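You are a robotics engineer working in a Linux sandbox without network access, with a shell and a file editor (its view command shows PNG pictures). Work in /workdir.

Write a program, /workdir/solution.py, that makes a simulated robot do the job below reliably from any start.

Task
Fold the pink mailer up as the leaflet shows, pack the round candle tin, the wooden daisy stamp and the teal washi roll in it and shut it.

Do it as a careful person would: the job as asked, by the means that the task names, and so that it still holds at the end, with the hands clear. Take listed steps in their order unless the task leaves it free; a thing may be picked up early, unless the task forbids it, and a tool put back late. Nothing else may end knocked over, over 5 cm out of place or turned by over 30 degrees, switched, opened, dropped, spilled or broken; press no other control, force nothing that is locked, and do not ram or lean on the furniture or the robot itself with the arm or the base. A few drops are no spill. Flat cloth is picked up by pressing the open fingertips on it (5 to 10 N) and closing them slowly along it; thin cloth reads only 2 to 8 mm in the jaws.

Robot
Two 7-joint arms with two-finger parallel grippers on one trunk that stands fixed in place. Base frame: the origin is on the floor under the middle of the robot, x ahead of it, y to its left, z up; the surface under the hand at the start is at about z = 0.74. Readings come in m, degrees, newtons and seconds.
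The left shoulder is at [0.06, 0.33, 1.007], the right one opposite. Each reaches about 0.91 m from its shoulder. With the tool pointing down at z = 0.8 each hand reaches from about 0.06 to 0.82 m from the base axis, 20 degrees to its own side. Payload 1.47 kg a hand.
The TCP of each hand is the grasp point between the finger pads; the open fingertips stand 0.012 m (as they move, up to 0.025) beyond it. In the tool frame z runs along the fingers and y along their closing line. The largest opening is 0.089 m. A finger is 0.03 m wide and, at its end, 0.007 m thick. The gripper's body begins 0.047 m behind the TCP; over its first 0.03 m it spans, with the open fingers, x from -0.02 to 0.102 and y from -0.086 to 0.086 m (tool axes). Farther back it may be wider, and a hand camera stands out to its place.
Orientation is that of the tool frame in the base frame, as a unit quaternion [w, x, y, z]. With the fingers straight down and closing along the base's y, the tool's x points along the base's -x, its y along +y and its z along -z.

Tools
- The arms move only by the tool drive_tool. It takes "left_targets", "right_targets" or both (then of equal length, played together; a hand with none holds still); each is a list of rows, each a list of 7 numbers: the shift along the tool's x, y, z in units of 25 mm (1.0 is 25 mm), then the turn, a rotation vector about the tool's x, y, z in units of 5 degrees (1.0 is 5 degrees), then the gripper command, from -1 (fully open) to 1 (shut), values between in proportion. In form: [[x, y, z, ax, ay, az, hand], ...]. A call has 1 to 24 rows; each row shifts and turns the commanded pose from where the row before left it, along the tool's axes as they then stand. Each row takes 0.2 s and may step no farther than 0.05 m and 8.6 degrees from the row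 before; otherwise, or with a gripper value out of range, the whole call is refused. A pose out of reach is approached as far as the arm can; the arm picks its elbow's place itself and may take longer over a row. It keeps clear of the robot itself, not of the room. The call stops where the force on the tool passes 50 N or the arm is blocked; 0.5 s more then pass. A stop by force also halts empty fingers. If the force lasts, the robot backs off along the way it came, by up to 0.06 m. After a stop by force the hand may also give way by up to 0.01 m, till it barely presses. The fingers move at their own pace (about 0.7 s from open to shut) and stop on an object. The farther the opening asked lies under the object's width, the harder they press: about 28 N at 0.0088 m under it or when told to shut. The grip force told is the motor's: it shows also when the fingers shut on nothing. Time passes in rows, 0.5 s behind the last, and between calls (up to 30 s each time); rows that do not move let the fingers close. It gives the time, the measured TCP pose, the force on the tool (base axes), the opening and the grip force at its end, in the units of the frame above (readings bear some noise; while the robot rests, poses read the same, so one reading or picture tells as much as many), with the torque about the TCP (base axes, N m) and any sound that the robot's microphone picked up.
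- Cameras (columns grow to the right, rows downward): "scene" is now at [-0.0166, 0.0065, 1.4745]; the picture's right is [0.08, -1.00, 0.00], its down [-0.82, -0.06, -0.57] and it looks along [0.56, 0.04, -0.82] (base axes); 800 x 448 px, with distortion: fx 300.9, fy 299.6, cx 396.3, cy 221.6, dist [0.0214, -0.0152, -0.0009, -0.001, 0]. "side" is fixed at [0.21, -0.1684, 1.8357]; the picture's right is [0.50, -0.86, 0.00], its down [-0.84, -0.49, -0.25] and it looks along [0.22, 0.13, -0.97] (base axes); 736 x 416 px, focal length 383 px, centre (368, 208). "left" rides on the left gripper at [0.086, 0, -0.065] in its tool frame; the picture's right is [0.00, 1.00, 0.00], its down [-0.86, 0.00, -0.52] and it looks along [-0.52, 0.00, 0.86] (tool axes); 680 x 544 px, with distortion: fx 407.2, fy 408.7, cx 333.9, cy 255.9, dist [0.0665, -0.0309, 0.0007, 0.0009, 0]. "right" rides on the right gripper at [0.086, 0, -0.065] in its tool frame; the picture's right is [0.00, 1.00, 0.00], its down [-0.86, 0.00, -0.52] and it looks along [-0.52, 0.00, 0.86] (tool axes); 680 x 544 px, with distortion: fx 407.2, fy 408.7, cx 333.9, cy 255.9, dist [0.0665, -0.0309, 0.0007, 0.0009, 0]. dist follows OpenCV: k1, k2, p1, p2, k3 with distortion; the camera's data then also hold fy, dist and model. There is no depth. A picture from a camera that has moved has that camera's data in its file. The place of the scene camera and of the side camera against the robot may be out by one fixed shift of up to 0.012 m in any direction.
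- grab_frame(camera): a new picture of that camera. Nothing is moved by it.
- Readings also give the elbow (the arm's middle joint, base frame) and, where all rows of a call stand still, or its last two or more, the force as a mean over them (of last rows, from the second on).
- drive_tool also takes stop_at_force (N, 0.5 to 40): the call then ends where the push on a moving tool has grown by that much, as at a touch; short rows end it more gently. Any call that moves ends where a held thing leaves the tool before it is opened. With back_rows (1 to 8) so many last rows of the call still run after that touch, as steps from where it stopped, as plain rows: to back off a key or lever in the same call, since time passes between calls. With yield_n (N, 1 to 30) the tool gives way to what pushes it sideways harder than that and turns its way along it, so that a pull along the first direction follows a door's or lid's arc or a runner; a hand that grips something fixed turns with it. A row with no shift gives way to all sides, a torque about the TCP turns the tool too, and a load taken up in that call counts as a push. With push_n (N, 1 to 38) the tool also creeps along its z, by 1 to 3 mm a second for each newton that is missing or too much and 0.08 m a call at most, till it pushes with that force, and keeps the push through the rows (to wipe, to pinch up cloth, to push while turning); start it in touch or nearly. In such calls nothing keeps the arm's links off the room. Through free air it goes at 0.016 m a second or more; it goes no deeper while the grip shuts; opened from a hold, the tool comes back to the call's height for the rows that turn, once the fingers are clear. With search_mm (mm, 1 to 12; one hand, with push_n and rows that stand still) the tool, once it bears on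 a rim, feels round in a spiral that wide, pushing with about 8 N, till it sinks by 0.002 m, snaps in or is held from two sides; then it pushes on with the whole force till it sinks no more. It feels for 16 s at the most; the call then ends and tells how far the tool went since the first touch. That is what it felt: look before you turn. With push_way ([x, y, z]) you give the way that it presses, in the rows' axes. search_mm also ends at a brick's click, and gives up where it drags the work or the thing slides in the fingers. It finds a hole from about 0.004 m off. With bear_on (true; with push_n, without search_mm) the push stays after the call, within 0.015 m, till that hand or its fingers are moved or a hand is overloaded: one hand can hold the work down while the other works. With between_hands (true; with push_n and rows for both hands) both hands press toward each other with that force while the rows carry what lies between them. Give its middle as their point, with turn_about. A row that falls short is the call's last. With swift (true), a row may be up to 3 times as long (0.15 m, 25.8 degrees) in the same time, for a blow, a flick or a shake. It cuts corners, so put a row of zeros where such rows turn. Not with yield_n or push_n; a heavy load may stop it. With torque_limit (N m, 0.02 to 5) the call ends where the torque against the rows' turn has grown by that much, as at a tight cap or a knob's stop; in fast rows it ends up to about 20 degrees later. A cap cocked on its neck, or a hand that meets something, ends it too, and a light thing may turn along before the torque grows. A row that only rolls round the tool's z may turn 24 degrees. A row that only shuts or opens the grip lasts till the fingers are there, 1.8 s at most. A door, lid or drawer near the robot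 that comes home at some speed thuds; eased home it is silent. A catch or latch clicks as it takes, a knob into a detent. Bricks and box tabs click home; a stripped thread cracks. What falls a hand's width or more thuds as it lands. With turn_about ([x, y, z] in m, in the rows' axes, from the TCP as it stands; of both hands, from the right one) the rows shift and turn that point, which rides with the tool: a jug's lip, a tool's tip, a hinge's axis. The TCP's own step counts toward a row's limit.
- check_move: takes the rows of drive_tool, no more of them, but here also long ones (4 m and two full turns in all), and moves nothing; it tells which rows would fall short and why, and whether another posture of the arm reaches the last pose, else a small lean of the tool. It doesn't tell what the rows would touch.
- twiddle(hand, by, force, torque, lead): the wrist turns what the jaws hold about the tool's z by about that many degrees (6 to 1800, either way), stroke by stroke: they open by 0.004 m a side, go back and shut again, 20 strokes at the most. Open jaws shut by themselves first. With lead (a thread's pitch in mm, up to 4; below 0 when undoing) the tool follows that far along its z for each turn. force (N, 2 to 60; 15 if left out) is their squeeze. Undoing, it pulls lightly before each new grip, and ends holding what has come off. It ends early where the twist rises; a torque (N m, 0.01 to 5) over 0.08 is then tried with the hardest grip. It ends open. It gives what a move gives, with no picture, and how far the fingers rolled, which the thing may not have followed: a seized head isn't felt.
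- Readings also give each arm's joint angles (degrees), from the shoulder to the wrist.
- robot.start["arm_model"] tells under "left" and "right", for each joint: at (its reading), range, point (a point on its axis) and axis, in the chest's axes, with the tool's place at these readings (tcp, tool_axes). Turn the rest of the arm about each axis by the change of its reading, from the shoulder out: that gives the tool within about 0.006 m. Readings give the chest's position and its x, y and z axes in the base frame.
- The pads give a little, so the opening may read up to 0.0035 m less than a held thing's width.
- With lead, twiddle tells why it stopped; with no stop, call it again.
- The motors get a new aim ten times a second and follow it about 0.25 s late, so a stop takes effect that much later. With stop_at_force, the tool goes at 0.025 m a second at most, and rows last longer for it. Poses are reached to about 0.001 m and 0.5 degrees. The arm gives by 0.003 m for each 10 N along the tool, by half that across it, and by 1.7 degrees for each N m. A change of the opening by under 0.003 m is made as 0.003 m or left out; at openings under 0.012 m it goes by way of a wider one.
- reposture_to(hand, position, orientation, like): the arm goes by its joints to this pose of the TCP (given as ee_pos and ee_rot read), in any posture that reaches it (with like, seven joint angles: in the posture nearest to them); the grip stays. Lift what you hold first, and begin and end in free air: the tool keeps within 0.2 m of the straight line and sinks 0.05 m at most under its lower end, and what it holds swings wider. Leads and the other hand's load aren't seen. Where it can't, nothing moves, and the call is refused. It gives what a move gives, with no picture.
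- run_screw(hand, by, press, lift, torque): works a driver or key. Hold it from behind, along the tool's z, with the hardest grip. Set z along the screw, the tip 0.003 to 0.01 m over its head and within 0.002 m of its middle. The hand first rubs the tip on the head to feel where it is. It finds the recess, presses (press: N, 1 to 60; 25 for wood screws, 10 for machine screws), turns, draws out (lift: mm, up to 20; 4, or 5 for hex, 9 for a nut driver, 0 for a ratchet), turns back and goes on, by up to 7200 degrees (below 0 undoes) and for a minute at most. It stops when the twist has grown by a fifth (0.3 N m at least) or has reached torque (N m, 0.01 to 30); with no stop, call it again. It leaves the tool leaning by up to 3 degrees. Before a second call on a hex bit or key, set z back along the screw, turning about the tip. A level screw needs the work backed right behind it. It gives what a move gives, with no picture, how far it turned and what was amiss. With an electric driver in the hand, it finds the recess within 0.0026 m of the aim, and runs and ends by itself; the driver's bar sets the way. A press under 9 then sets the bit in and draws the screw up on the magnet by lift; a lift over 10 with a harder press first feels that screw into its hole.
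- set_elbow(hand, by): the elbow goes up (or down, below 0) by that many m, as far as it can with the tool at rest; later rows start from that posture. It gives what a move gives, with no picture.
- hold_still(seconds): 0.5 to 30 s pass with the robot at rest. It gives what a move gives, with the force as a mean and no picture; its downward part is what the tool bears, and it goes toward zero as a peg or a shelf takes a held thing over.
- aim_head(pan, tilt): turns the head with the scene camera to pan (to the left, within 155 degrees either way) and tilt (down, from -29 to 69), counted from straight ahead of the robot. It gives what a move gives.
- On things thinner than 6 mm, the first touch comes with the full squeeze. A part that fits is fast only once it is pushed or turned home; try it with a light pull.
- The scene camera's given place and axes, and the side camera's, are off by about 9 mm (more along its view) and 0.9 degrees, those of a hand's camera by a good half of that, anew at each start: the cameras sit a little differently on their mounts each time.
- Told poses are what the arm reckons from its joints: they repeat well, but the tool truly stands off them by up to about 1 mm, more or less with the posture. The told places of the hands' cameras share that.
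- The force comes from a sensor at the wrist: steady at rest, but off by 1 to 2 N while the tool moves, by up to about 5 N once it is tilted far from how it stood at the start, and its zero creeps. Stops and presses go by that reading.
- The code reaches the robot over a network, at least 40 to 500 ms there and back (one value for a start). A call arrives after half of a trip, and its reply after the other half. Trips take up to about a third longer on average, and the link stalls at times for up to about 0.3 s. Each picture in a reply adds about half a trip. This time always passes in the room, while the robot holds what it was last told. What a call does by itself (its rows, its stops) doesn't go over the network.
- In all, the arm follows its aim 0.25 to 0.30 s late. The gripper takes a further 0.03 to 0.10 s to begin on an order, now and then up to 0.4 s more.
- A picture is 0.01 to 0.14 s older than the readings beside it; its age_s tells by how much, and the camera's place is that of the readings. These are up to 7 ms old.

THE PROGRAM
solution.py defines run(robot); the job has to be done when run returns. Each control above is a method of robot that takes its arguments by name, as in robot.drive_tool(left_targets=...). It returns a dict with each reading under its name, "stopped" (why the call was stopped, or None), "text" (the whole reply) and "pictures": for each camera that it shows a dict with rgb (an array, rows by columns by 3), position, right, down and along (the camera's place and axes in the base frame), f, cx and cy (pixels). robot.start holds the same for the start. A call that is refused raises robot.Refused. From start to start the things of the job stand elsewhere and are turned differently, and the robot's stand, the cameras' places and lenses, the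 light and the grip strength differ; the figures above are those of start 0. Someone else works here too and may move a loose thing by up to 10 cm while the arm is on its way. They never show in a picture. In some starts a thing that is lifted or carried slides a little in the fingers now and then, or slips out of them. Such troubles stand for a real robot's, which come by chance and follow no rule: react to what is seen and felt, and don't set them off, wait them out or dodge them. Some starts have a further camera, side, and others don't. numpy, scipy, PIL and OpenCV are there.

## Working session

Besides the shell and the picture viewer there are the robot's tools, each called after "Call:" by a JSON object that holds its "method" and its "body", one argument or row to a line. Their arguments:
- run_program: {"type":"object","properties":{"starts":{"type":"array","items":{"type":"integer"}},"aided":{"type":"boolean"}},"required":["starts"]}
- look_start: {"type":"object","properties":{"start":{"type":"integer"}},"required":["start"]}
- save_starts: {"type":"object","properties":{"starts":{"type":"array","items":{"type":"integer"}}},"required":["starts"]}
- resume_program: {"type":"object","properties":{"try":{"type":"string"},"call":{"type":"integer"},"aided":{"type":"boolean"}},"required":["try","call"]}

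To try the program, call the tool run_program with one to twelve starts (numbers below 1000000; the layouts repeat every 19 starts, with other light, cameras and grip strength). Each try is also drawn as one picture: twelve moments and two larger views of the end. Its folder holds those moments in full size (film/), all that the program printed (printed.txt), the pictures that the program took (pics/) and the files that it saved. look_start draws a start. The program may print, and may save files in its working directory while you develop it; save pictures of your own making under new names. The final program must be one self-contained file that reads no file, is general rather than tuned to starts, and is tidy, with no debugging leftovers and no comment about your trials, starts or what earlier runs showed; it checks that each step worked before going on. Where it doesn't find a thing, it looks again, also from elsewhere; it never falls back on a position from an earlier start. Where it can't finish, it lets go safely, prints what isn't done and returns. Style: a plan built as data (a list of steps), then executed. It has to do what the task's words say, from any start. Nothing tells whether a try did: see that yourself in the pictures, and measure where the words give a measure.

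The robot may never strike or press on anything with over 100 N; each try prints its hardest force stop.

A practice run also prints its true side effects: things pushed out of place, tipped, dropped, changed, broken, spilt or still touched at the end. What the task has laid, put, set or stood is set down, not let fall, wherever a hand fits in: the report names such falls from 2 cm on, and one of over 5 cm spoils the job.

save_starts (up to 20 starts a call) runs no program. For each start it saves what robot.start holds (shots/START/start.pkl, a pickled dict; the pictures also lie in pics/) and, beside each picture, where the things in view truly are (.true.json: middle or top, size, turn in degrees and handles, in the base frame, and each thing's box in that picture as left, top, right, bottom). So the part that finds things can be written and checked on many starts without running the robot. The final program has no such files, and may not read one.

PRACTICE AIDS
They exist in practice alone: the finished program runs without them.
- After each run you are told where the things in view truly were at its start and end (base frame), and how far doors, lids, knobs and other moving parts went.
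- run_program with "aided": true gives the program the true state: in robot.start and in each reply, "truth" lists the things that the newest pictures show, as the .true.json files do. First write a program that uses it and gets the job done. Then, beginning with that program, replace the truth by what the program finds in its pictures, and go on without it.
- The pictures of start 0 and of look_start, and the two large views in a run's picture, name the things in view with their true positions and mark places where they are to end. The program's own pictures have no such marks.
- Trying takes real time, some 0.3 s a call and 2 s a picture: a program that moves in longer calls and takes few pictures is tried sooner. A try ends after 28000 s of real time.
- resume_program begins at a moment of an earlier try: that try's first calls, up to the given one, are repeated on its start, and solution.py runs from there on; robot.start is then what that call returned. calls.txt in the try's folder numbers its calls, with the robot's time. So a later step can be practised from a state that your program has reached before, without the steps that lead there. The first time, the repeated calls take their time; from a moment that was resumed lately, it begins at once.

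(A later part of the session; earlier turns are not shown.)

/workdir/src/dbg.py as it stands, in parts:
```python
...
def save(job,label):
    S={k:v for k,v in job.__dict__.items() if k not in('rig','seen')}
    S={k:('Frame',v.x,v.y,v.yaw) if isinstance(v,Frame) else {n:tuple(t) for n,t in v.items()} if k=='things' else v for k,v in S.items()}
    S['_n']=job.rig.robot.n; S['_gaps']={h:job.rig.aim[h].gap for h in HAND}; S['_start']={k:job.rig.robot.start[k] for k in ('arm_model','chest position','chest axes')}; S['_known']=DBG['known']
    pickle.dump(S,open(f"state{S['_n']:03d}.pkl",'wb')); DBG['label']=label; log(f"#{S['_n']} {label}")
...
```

View /workdir/v/a.png

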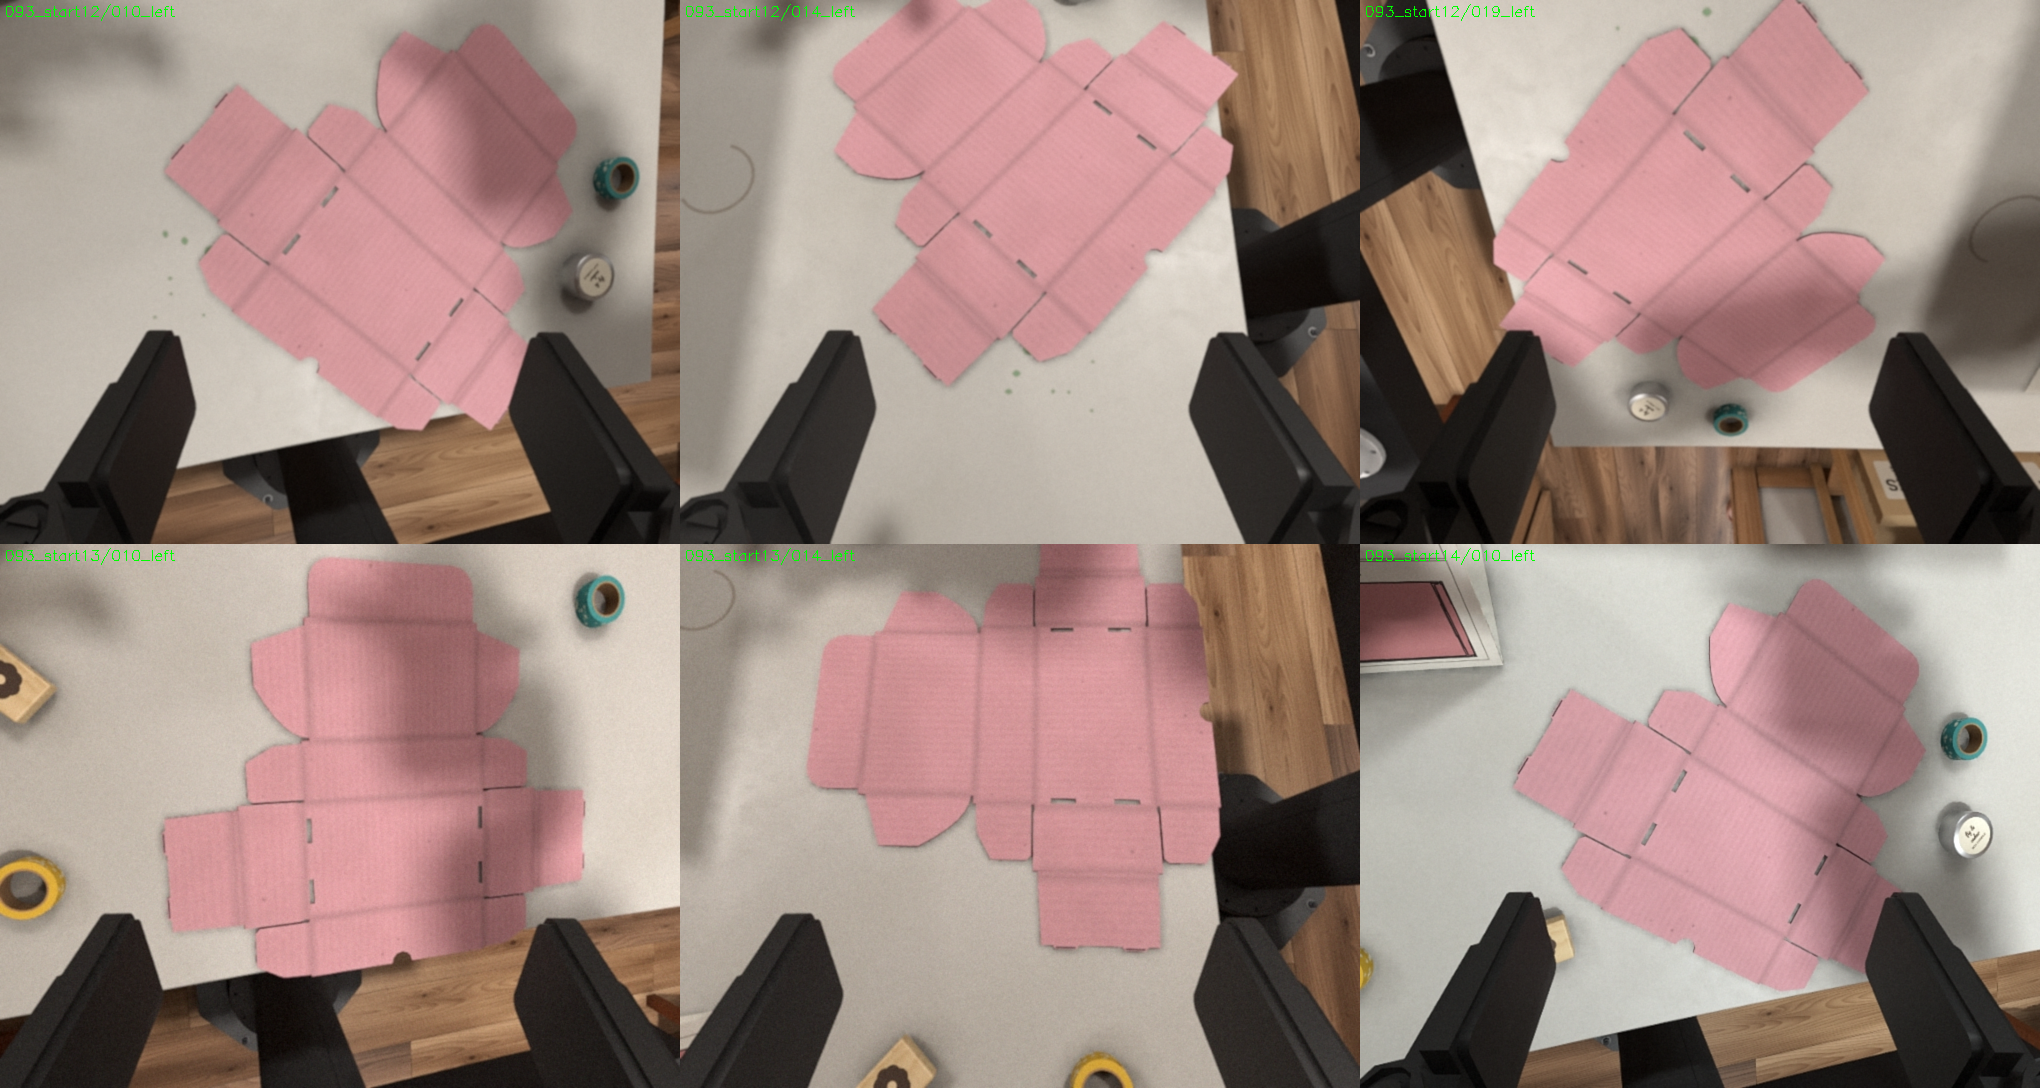

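```bash
cd /workdir; ls runs/002_start0/pics runs/003_start10/pics | head -40; cat dev/m.sh; ls runs | sed -n 20,200p | tr '\n' ' '; cat > /tmp/c.py <<'E'
from PIL import Image
im=Image.open('/workdir/runs/093_start14/pics/007_scene.png'); print(im.size)
im.crop((130,40,400,220)).resize((1620,1080),Image.LANCZOS).save('/workdir/v/b.png')
E
python3 /tmp/c.py
```

```text
runs/002_start0/pics:
000_left.json
000_left.png
000_right.json
000_right.png
000_scene.json
000_scene.png
000_side.json
000_side.png
002_left.json
002_left.png
004_left.json
004_left.png
006_left.json
006_left.png
009_left.json
009_left.png
013_right.json
013_right.png
015_right.json
015_right.png
017_right.json
017_right.png
020_right.json
020_right.png
022_scene.json
022_scene.png
023_side.json
023_side.png

runs/003_start10/pics:
000_left.json
000_left.png
000_right.json
000_right.png
000_scene.json
000_scene.png
000_side.json
000_side.png
119_right.json
#!/bin/bash
cd /workdir
( cat dev/st10.py src/[a-h]_*.py src/dbg.py; if [ -n "$1" ]; then python -c "import sys,zlib,base64; print('STATE=',repr(base64.b64encode(zlib.compress(open(sys.argv[1],'rb').read())).decode()))" $1; fi; cat - ) > solution.py; python -m py_compile solution.py
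021_start10 022_start10 023_start10 024_start10 025_start10 026_start10 027_start10 028_start10 029_start10 030_start10 031_start10 032_start10 033_start10 034_start10 035_start10 036_start10 037_start10 038_start10 039_start10 040_start10 041_start10 042_start10 043_start10 044_start10 045_start10 046_start10 047_start10 048_start10 049_start10 050_start10 051_start10 052_start10 053_start10 054_start10 055_start10 056_start10 057_start10 058_start10 059_start10 060_start10 061_start10 062_start10 063_start10 064_start10 065_start10 066_start10 067_start10 068_start10 069_start16 069_start2 069_start9 070_start10 071_start10 072_start10 073_start10 074_start10 075_start10 076_start10 077_start2 077_start9 078_start2 079_start2 080_start0 080_start1 080_start3 080_start4 081_start0 082_start0 083_start3 084_start0 085_start0 086_start0 087_start1 088_start0 089_start0 090_start0 091_start0 092_start11 092_start5 092_start6 092_start7 092_start8 093_start12 093_start13 093_start14 093_start15 093_start16 (800, 448)
```

View /workdir/v/b.png

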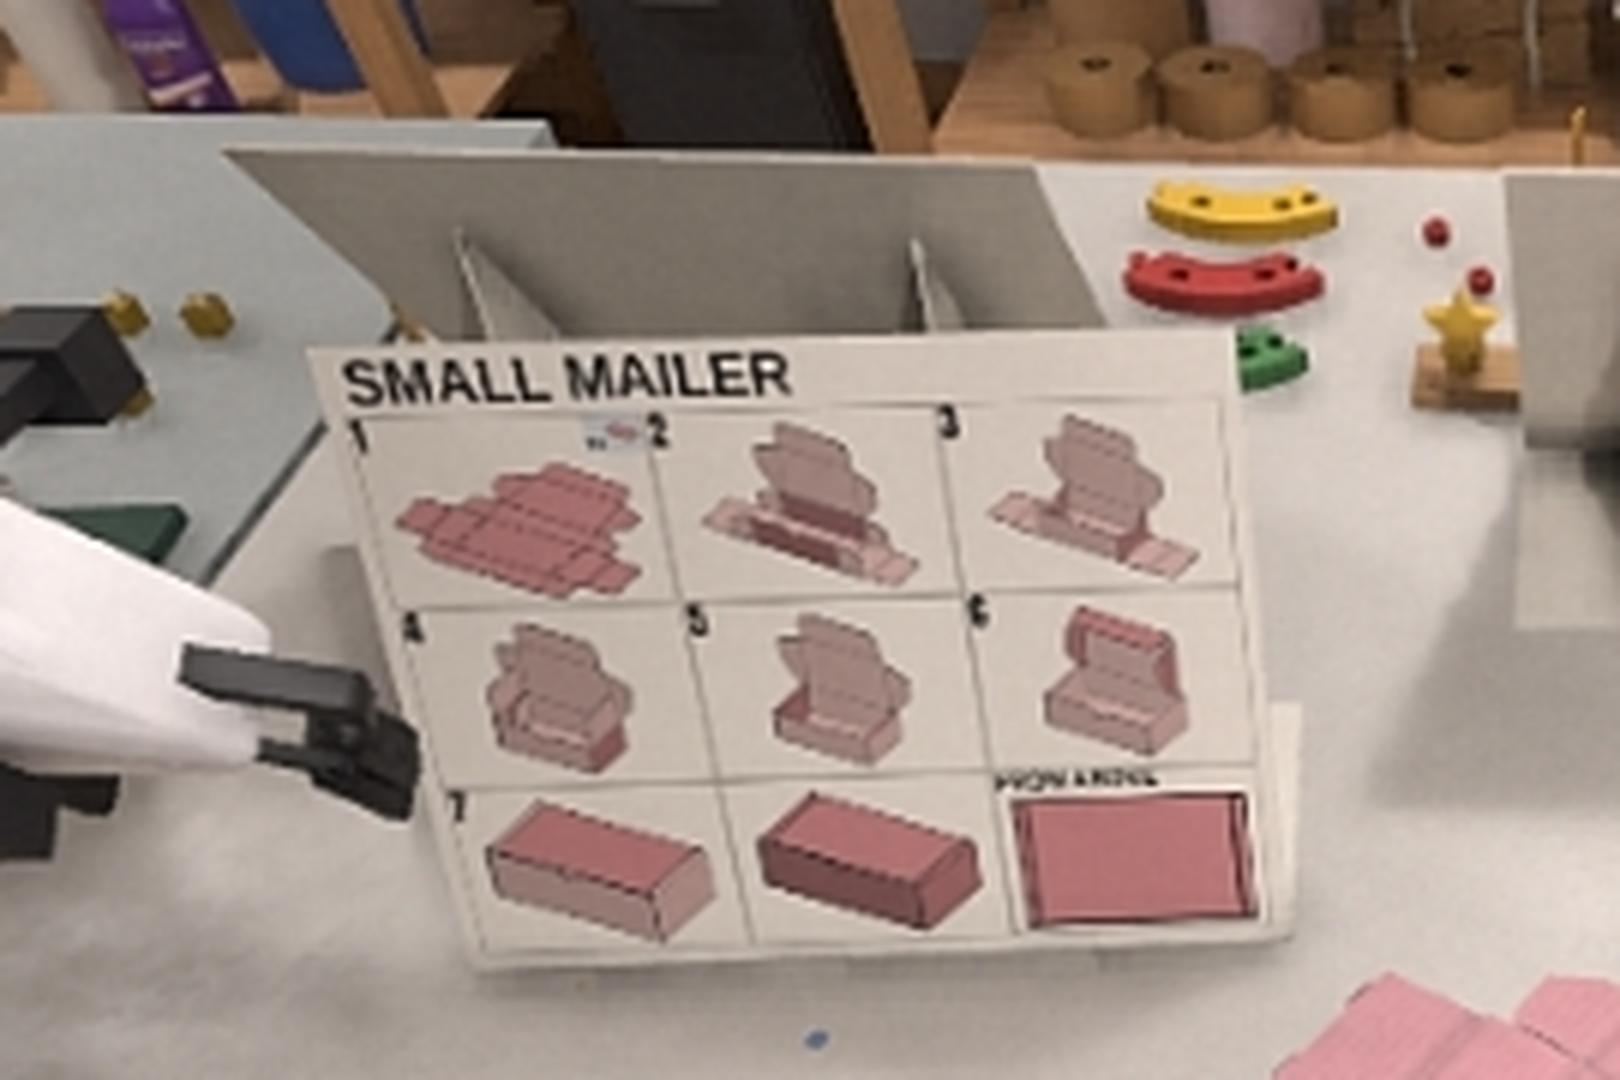

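```bash
cd /workdir; cat src/dbg.py | head -160; cat dev/sum.sh; for r in 092_start11 093_start16 080_start0; do echo == $r; grep -n -i -B4 -A1 "left the tool\|thud" runs/$r/calls.txt | cut -c1-220 | head -30; done; head -5 runs/092_start11/calls.txt | cut -c1-200
```

```text
np.set_printoptions(suppress=True,linewidth=200)
SH={'front wall':'F','back wall':'B','left front ear':'eLF','right front ear':'eRF','left back ear':'eLB','right back ear':'eRB','left outer wall':'oL','right outer wall':'oR','left wall top':'tL','right wall top':'tR','left inner wall':'iL','right inner wall':'iR','lid':'lid','left lid wing':'wL','right lid wing':'wR','tuck flap':'tuck'}
def r1(v): return np.round(v,1).tolist()
def r0(v): return np.round(v).astype(int).tolist()
_ri=Rig.__init__
def _init(s,robot):
    if 'arm_model' not in robot.start:
        for k in ('arm_model','chest position','chest axes'): robot.start.setdefault(k,ST10[k])
    _ri(s,robot)
Rig.__init__=_init
def grab(rig,c):
    r=rig.robot.grab_frame(camera=c)
    if 'truth' in r: rig.last['truth']=r['truth']
    return r
def true_box(rig):
    m=[t for t in rig.last.get('truth',[]) if t['name']=='pink mailer']
    if not m: return None
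    return Frame(m[0]['centre'][0]*1000,m[0]['centre'][1]*1000,m[0]['yaw'])
def true_angles(rig): return {SH.get(t['name'][12:]):t['now'] for t in rig.last.get('truth',[]) if 'moves' in t}
def show(job,label):
    rig=job.rig; T=true_angles(rig); B=job.box.mirrored(1)
    m=[t for t in rig.last.get('truth',[]) if t['name']=='pink mailer']
    box=(r0(B.local(np.array(m[0]['centre'])*1000)),r1(wrap(m[0]['yaw']-B.yaw)),m[0]['tilt']) if m else ''
    S=job.__dict__.setdefault('seen',{}); ch=[k for k in SH.values() if k in T and abs(T[k]-S.get(k,0))>1.5]; S.update({k:T[k] for k in ch})
    if box==S.get('box'): box=''
    else: S['box']=box
    print(label,'|',' '.join(f"{k}={T[k]:.0f}" for k in ch),'|',box,
      *[f"{n}{r0(B.local(tip_of(rig.pose(s))))}{r0(rig.force(s)@B.axes)}" for n,s in (('L',-1),('R',1)) if rig.pose(s).p[2]<TABLE+190])
def qs(rig): print('   q',r0(rig.joints(-1)),r0(rig.joints(1)))
_drive=Rig.drive
def _d2(s,ways,*a,**kw):
    n=len(s.heard); _drive(s,ways,*a,**kw); n=max(n,DBG.get('hn',0) if DBG.get('hn',0)<=len(s.heard) else 0); DBG['hn']=len(s.heard)
    for l in s.heard[n:].split('\n'):
        if l.strip() and not l.startswith(('left_','right_','chest','head ','time','stops so far')) and 'joints allow' not in l: log('   >>',f"#{s.robot.n}",l[:110].split('; the comm')[0])
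    a,c=[s.arm[h].limbs(s.joints(h),s.opening(h)) for h in HAND]
    D=np.linalg.norm(a[:,None,:3]-c[None,:,:3],axis=2)-a[:,None,3]-c[None,:,3]
    if D.min()<3: print('   NEAR',round(D.min()),r0(np.unravel_index(D.argmin(),D.shape)))
    for h in ways:
        A=s.arm[h]; q=s.joints(h); m=np.minimum(q-A.low,A.high-q)
        if m.min()<4: print('   LIMIT',HAND[h],r0(q))
Rig.drive=_d2
_show=show
def show(job,label): _show(job,f"#{getattr(job.rig.robot,'n','')} {label}")
def guarded(f):
    def run(robot):
        try: f(robot)
        except Trouble as e:
            import traceback; print('TROUBLE',str(e)[:170],[f.name for f in traceback.extract_tb(e.__traceback__)][2:])
    return run
def fine(job,side,label=''):
    rig=job.rig; T=true_angles(rig); B=job.box.mirrored(side); s='R' if side>0 else 'L'
    print(label,r1([T.get(k+s,np.nan) for k in 'oti']),r1(B.local(tip_of(rig.pose(side)))),r1(rig.force(side)@B.axes))
def true_items(truth):
    out={}
    for t in truth:
        k={'round candle tin':'tin','wooden daisy stamp':'stamp','washi roll':'roll'}.get(t['name'])
        if k=='roll' and t['centre'][1]>0.245: k='yellow'
        if k: out[k]=np.r_[np.array(t['centre'])*1000,t['yaw'],t['tilt']]
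    return out

import pickle,base64,zlib,time as _time
KEY={'F':'front','B':'back','lid':'lid','tuck':'tuck'}
for _s,_c in ((1,'R'),(-1,'L')): KEY.update({f'e{_c}F':('ear',_s,-1),f'e{_c}B':('ear',_s,1),'o'+_c:('outer',_s),'t'+_c:('top',_s),'i'+_c:('inner',_s),'w'+_c:('wing',_s)})
YEK={v:k for k,v in KEY.items()}
def err(b,t): return r1([*t.local(b.origin)[:2],wrap(b.yaw-t.yaw)])
DBG=dict(pics=[],truth={},label='',cheat=False,known={})
def merge_truth(r):
    for t in r.get('truth',[]): DBG['truth'][(t['name'],t['centre'][1]>0.245 if t['name']=='washi roll' else 0)]=t
class Count:
    def __init__(s,robot,n=0): s._r=robot; s.n=n; s.start=robot.start; s.Refused=robot.Refused
    def __getattr__(s,k):
        f=getattr(s._r,k)
        def g(**kw):
            s.n+=1; r=f(**kw)
            if k!='grab_frame': DBG['pics']=[]; DBG['truth']={}
            else:
                c=kw['camera']; p=dict(r['pictures'][c]); p['png']=cv2.imencode('.png',p.pop('rgb')[:,:,::-1])[1]
                DBG['pics']=[q for q in DBG['pics'] if q[0]!=c]+[(c,p)]
            merge_truth(r)
            if r.get('stopped') and 'left the tool' in r['stopped']: log('   LEFT',s.n,r['stopped'][11:32])
            return r
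        return g
def dump(job,tag,**more):
    rig=job.rig
    pickle.dump(dict(label=DBG['label'],pics=DBG['pics'],truth=list(DBG['truth'].values()),mounts=job.mounts,last={k:v for k,v in rig.last.items() if k not in('pictures','truth')},start={k:rig.robot.start[k] for k in ('arm_model','chest position','chest axes')},**more),open(f'{tag}{rig.robot.n:03d}.pkl','wb'))
import builtins
LOG=open('log.txt','a') if not globals().get('OFFLINE') else None
def log(*a,**k):
    if LOG: builtins.print(*a,file=LOG,flush=True,**k)
    else: builtins.print(*a,**k)
_look=Job.look
def _l2(job,*guesses,cameras=CAMERAS):
    expected=guesses[0] if guesses else None
    prior=dict(box0=(job.box.x,job.box.y,job.box.yaw),angles0=dict(job.angles),expected=expected,guesses=guesses)
    try: views=_look(job,*guesses,cameras=cameras)
    finally: dump(job,'look',**prior)
    rig=job.rig; rig.last['truth']=list(DBG['truth'].values()); T=true_box(rig)
    moved=np.hypot(job.box.x-prior['box0'][0],job.box.y-prior['box0'][1])
    if moved>25 and job.angles: print('   BOX MOVED',rig.robot.n,round(moved))
    if T is None: log(f' #{rig.robot.n} look',r1([job.box.x,job.box.y,job.box.yaw]),' '.join(f'{YEK.get(k,k)}={job.angles[k]:.0f}' for k in expected or ())); return views
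    A={KEY[k]:v for k,v in true_angles(rig).items() if k}; e=err(job.box,T); K=DBG['known']
    ch=' '.join(f'{YEK[k]}={v:.0f}'+(f'({job.angles.get(k,0):.0f})' if abs(job.angles.get(k,0)-v)>4 else '') for k,v in A.items() if abs(K.get(k,0)-v)>2.5 or abs(job.angles.get(k,0)-v)>12)
    K.update({k:v for k,v in A.items() if abs(K.get(k,0)-v)>2.5})
    log(f' #{rig.robot.n}',r0([T.x,T.y,T.yaw]),'err',e,ch,' '.join(f'~{YEK.get(k,k)}={job.angles[k]:.0f}' for k in expected or () if k not in A))
    return views
Job.look=_l2
def save(job,label):
    S={k:v for k,v in job.__dict__.items() if k not in('rig','seen')}
    S={k:('Frame',v.x,v.y,v.yaw) if isinstance(v,Frame) else {n:tuple(t) for n,t in v.items()} if k=='things' else v for k,v in S.items()}
    S['_n']=job.rig.robot.n; S['_gaps']={h:job.rig.aim[h].gap for h in HAND}; S['_start']={k:job.rig.robot.start[k] for k in ('arm_model','chest position','chest axes')}; S['_known']=DBG['known']
    pickle.dump(S,open(f"state{S['_n']:03d}.pkl",'wb')); DBG['label']=label; log(f"#{S['_n']} {label}")
def restore(robot):
    if 'STATE' not in globals(): DBG['job']=Job(Count(robot,0)); return DBG['job']
    S=pickle.loads(zlib.decompress(base64.b64decode(STATE))); robot.start.update(S.pop('_start')); job=Job(Count(robot,S.pop('_n'))); DBG['known']=S.pop('_known'); DBG['job']=job
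    for h,g in S.pop('_gaps').items(): job.rig.aim[h]=job.rig.aim[h]._replace(gap=g)
    for k,v in S.items(): setattr(job,k,Frame(*v[1:]) if isinstance(v,tuple) and v and v[0]=='Frame' else {n:Thing(*t) for n,t in v.items()} if k=='things' else v)
    if job.angles.get(('inner',-1),0)>80: job.locked={1,-1}
    return job
_ft=find_thing
def find_thing(view,kind,middle,reach,base=0.0):
    t=_ft(view,kind,middle,reach,base); k=[n for n,q in KINDS.items() if q is kind][0]; T=true_items(DBG['truth'].values())
    if DBG['pics']: dump(DBG['job'],'item',name=k,middle=middle,reach=reach,base=base); log(f'   #{DBG["job"].rig.robot.n} {k} {view.name} {r0(t.p)} s={t.score:.2f}',('err',r0(t.p-T[k][:3]+[0,0,kind.height/2]),round(wrap(2*(t.yaw-T[k][3]))/2) if k=='stamp' else '') if k in T else '')
    return t
def trace(job,side,keys,split=1):
    """print angles after every (split) poses of one hand"""
    rig=job.rig; mv=rig.move
    def m(h,*path,**k):
        if h!=side or not DBG.get('trace',True): return mv(h,*path,**k)
        for i in range(0,len(path),split):
            mv(h,*path[i:i+split],**k); T=true_angles(rig); B=job.box.mirrored(side)
            print(f'#{rig.robot.n}',' '.join(f'{T.get(q,np.nan):.0f}' for q in keys.split()),r0(B.local(tip_of(rig.pose(side)))),r0(rig.force(side)@B.axes),round(rig.opening(side)),r1(rig.reading(side,'wrist_torque')@B.axes),r0(rig.force(-side)@B.axes),err(job.box,true_box(rig)) if true_box(rig) else '')
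    rig.move=m; print('   ',keys)
def play(robot,first=0,last=None,prep=None):
    job=restore(robot)
    if prep: prep(job)
    def wrapped(i,step):
        def act(job,*a):
            if job.box: save(job,f'{i} {step.title}')
            return step.act(job,*a)
        return step._replace(act=act)
    left=execute(job,[wrapped(i,st) for i,st in enumerate(PLAN)][first:last])
    if left: print('FAILED at',left[0].title,'call',job.rig.robot.n)
    elif last is None: print('ALL DONE')
    else: save(job,'end')
    return job
_lg=let_go
def let_go(job): print('   (call',job.rig.robot.n,')'); log('   TROUBLE at',job.rig.robot.n); _lg(job)
def trace2(job,side,keys,split=1,cams=('scene',)):
    rig=job.rig; mv=rig.move
    def m(h,*path,**k):
        if h!=side: return mv(h,*path,**k)
        for i in range(0,len(path),split):
            mv(h,*path[i:i+split],**k)
            for c in cams: rig.robot.grab_frame(camera=c)
            rig.last['truth']=list(DBG['truth'].values()); T=true_angles(rig); B=job.box.mirrored(side)
            print(f'#{rig.robot.n}',' '.join(f'{T.get(q,np.nan):.0f}' for q in keys.split()),r0(B.local(tip_of(rig.pose(side)))),r0(rig.force(side)@B.axes),round(rig.opening(side)),r0(rig.force(-side)@B.axes),err(job.box,true_box(rig)) if true_box(rig) else '')
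    rig.move=m; print('   ',keys)
#!/bin/bash
for d in "$@"; do echo "== $d"; grep -E "TROUBLE|LIMIT|NEAR|stopped|>> .*(force|block|reach|thud)" $d/log.txt | cut -c1-170 | head -12; python - $d <<'P'
import sys,re
L=open(sys.argv[1]+'/log.txt').read().split('\n')
E=[[float(v) for v in re.search(r'err \[(.*?)\]',l)[1].split(',')] for l in L if l.startswith(' #') and 'err [' in l]
import numpy as np
if E: print('  max box err',np.abs(E).max(0))
S={}
for l in L:
    m=re.match(r'   #\d+ (\w+) (\w+) .* s=([\d.]+)',l)
    if m: S.setdefault(m[1]+'/'+m[2][0],[]).append(m[3][1:])
print('  ',' '.join(k+':'+','.join(sorted(set(v))) for k,v in S.items()))
P
done
== 092_start11
== 093_start16
== 080_start0
1 2.9 s drive_tool
2 6.3 s reposture_to
3 11.0 s reposture_to
4 12.1 s aim_head
5 12.2 s grab_frame
```

```bash
cd /workdir; for r in 092_start11 093_start16; do echo == $r; sed -n '/17 pack/,$p' runs/$r/log.txt | cut -c1-170; done; grep -h -i "slid\|slip\|fell\|fall" runs/09[23]*/printed.txt runs/080*/printed.txt; ls runs/092_start11 | grep -v pkl
```

```text
== 092_start11
#409 17 pack the round candle tin
   #411 tin right [679, -347, 740] s=0.54 ('err', [0, 0, 0], '')
 #417 [490, -72, -91] err [-0.9, 1.3, -0.6]  
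 #428 [491, -72, -91] err [-0.7, 0.8, -0.9]  
   #428 tin left [491, -23, 740] s=0.51 ('err', [1, -2, -3], '')
   #428 tin left [491, -21, 743] s=0.50 ('err', [1, 0, 0], '')
   #428 tin right [490, -19, 740] s=0.79 ('err', [0, 2, -3], '')
   #428 tin right [491, -23, 743] s=0.80 ('err', [1, -2, 0], '')
#428 18 pack the wooden daisy stamp
   #430 stamp left [541, 378, 740] s=0.63 ('err', [1, 1, 0], -1)
 #436 [491, -72, -91] err [-1.2, 1.0, -1.0]  
   LEFT 437 row 5 (left hand): th
   TROUBLE at 437
 #443 [491, -72, -91] err [-0.8, 0.7, -0.9]  
   #443 stamp left [488, -36, 740] s=0.07 ('err', [35, -146, 0], -10)
   #443 stamp left [489, -22, 743] s=0.06 ('err', [36, -132, 3], 1)
   #443 stamp right [483, -9, 740] s=0.07 ('err', [30, -119, 0], -85)
   #443 stamp right [484, -12, 743] s=0.08 ('err', [31, -122, 3], -77)
#443 18 pack the wooden daisy stamp
   #445 stamp left [426, 318, 740] s=0.07 ('err', [-27, 208, 0], 40)
   #447 stamp scene [455, 112, 740] s=0.88 ('err', [2, 2, 0], 1)
   #451 stamp left [454, 110, 740] s=0.62 ('err', [1, 0, 0], 0)
 #457 [491, -72, -91] err [-1.4, 1.0, -1.0]  
 #468 [492, -72, -91] err [-0.2, 1.5, -0.5]  
   #468 stamp left [490, -74, 740] s=0.86 ('err', [1, -2, -3], 0)
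   #468 stamp left [490, -71, 743] s=0.86 ('err', [1, 1, 0], 1)
   #468 stamp right [490, -69, 740] s=0.89 ('err', [1, 3, -3], -1)
   #468 stamp right [491, -72, 743] s=0.89 ('err', [2, 0, 0], -1)
#468 19 pack the teal washi roll
   #470 roll right [391, -380, 740] s=0.84 ('err', [0, 1, 0], '')
 #476 [492, -72, -91] err [-0.4, 1.5, -0.4]  
 #487 [492, -72, -91] err [-0.1, 1.4, -0.5]  
   #487 roll left [488, -127, 740] s=0.78 ('err', [0, -3, -3], '')
   #487 roll left [488, -123, 743] s=0.81 ('err', [0, 1, 0], '')
   #487 roll right [488, -120, 740] s=0.35 ('err', [0, 4, -3], '')
   #487 roll right [488, -123, 743] s=0.35 ('err', [0, 1, 0], '')
#487 20 shut the lid
 #490 [492, -72, -91] err [-0.7, 1.8, -0.7] lid=-35 
 #496 [492, -72, -91] err [-0.7, 1.8, -0.7]  
   LEFT 509 row 5 (left hand): th
 #514 [492, -73, -91] err [-0.9, 1.3, -0.4]  ~lid=89 ~tuck=84
== 093_start16
#431 17 pack the round candle tin
   #433 tin right [351, -295, 740] s=0.55 ('err', [-3, 0, 0], '')
   LEFT 437 row 7 (right hand): t
   TROUBLE at 437
 #443 [495, 11, -92] err [-0.1, -0.3, -0.8]  
   #443 tin left [409, -15, 740] s=0.14 ('err', [39, 262, 0], '')
   #443 tin right [412, 45, 740] s=0.14 ('err', [42, 322, 0], '')
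#443 17 pack the round candle tin
   #445 tin right [367, -277, 740] s=0.56 ('err', [-3, 0, 0], '')
   #447 tin right [369, -277, 740] s=0.68 ('err', [-1, 0, 0], '')
 #453 [495, 11, -92] err [0.0, 0.2, -0.5]  
 #464 [495, 11, -92] err [0.0, -0.2, -0.8]  
   #464 tin left [494, 57, 740] s=0.55 ('err', [0, -3, -3], '')
   #464 tin left [494, 60, 743] s=0.53 ('err', [0, 0, 0], '')
   #464 tin right [493, 62, 740] s=0.79 ('err', [-1, 2, -3], '')
   #464 tin right [493, 58, 743] s=0.80 ('err', [-1, -2, 0], '')
#464 18 pack the wooden daisy stamp
   #466 stamp left [499, 418, 740] s=0.60 ('err', [0, 0, 0], 3)
 #472 [495, 11, -92] err [-0.3, -0.0, -1.0]  
 #483 [496, 11, -92] err [0.2, -0.2, -0.8]  
   #483 stamp left [491, 9, 740] s=0.84 ('err', [0, -2, -3], -1)
   #483 stamp left [491, 12, 743] s=0.84 ('err', [0, 1, 0], -1)
   #483 stamp right [490, 14, 740] s=0.86 ('err', [-1, 3, -3], 0)
   #483 stamp right [491, 11, 743] s=0.86 ('err', [0, 0, 0], 0)
#483 19 pack the teal washi roll
   #485 roll right [435, -297, 740] s=0.80 ('err', [-2, -1, 0], '')
 #491 [496, 11, -92] err [0.3, 0.5, -0.5]  
 #502 [496, 11, -92] err [0.2, 0.2, -0.7]  
   #502 roll left [490, -43, 740] s=0.81 ('err', [-1, -2, -3], '')
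   #502 roll left [490, -40, 743] s=0.82 ('err', [-1, 1, 0], '')
   #502 roll right [489, -37, 740] s=0.37 ('err', [-2, 4, -3], '')
   #502 roll right [489, -39, 743] s=0.36 ('err', [-2, 2, 0], '')
#502 20 shut the lid
 #505 [496, 11, -92] err [0.1, 0.3, -0.8] lid=-36 
 #511 [496, 11, -92] err [0.1, 0.3, -0.9]  
   LEFT 524 row 4 (left hand): th
 #529 [496, 10, -92] err [-0.4, -0.0, -0.7]  ~lid=89 ~tuck=90
slide the blank to the table's edge: the fingers did not close on the round candle tin
slide the blank to the table's edge: not so yet
pack the wooden daisy stamp: it slipped from the fingers
pack the round candle tin: it slipped from the fingers
slide the blank to the table's edge: the fingers did not close on the round candle tin
slide the blank to the table's edge: not so yet
calls.txt
film
film.png
log.txt
pics
printed.txt
solution.py
```

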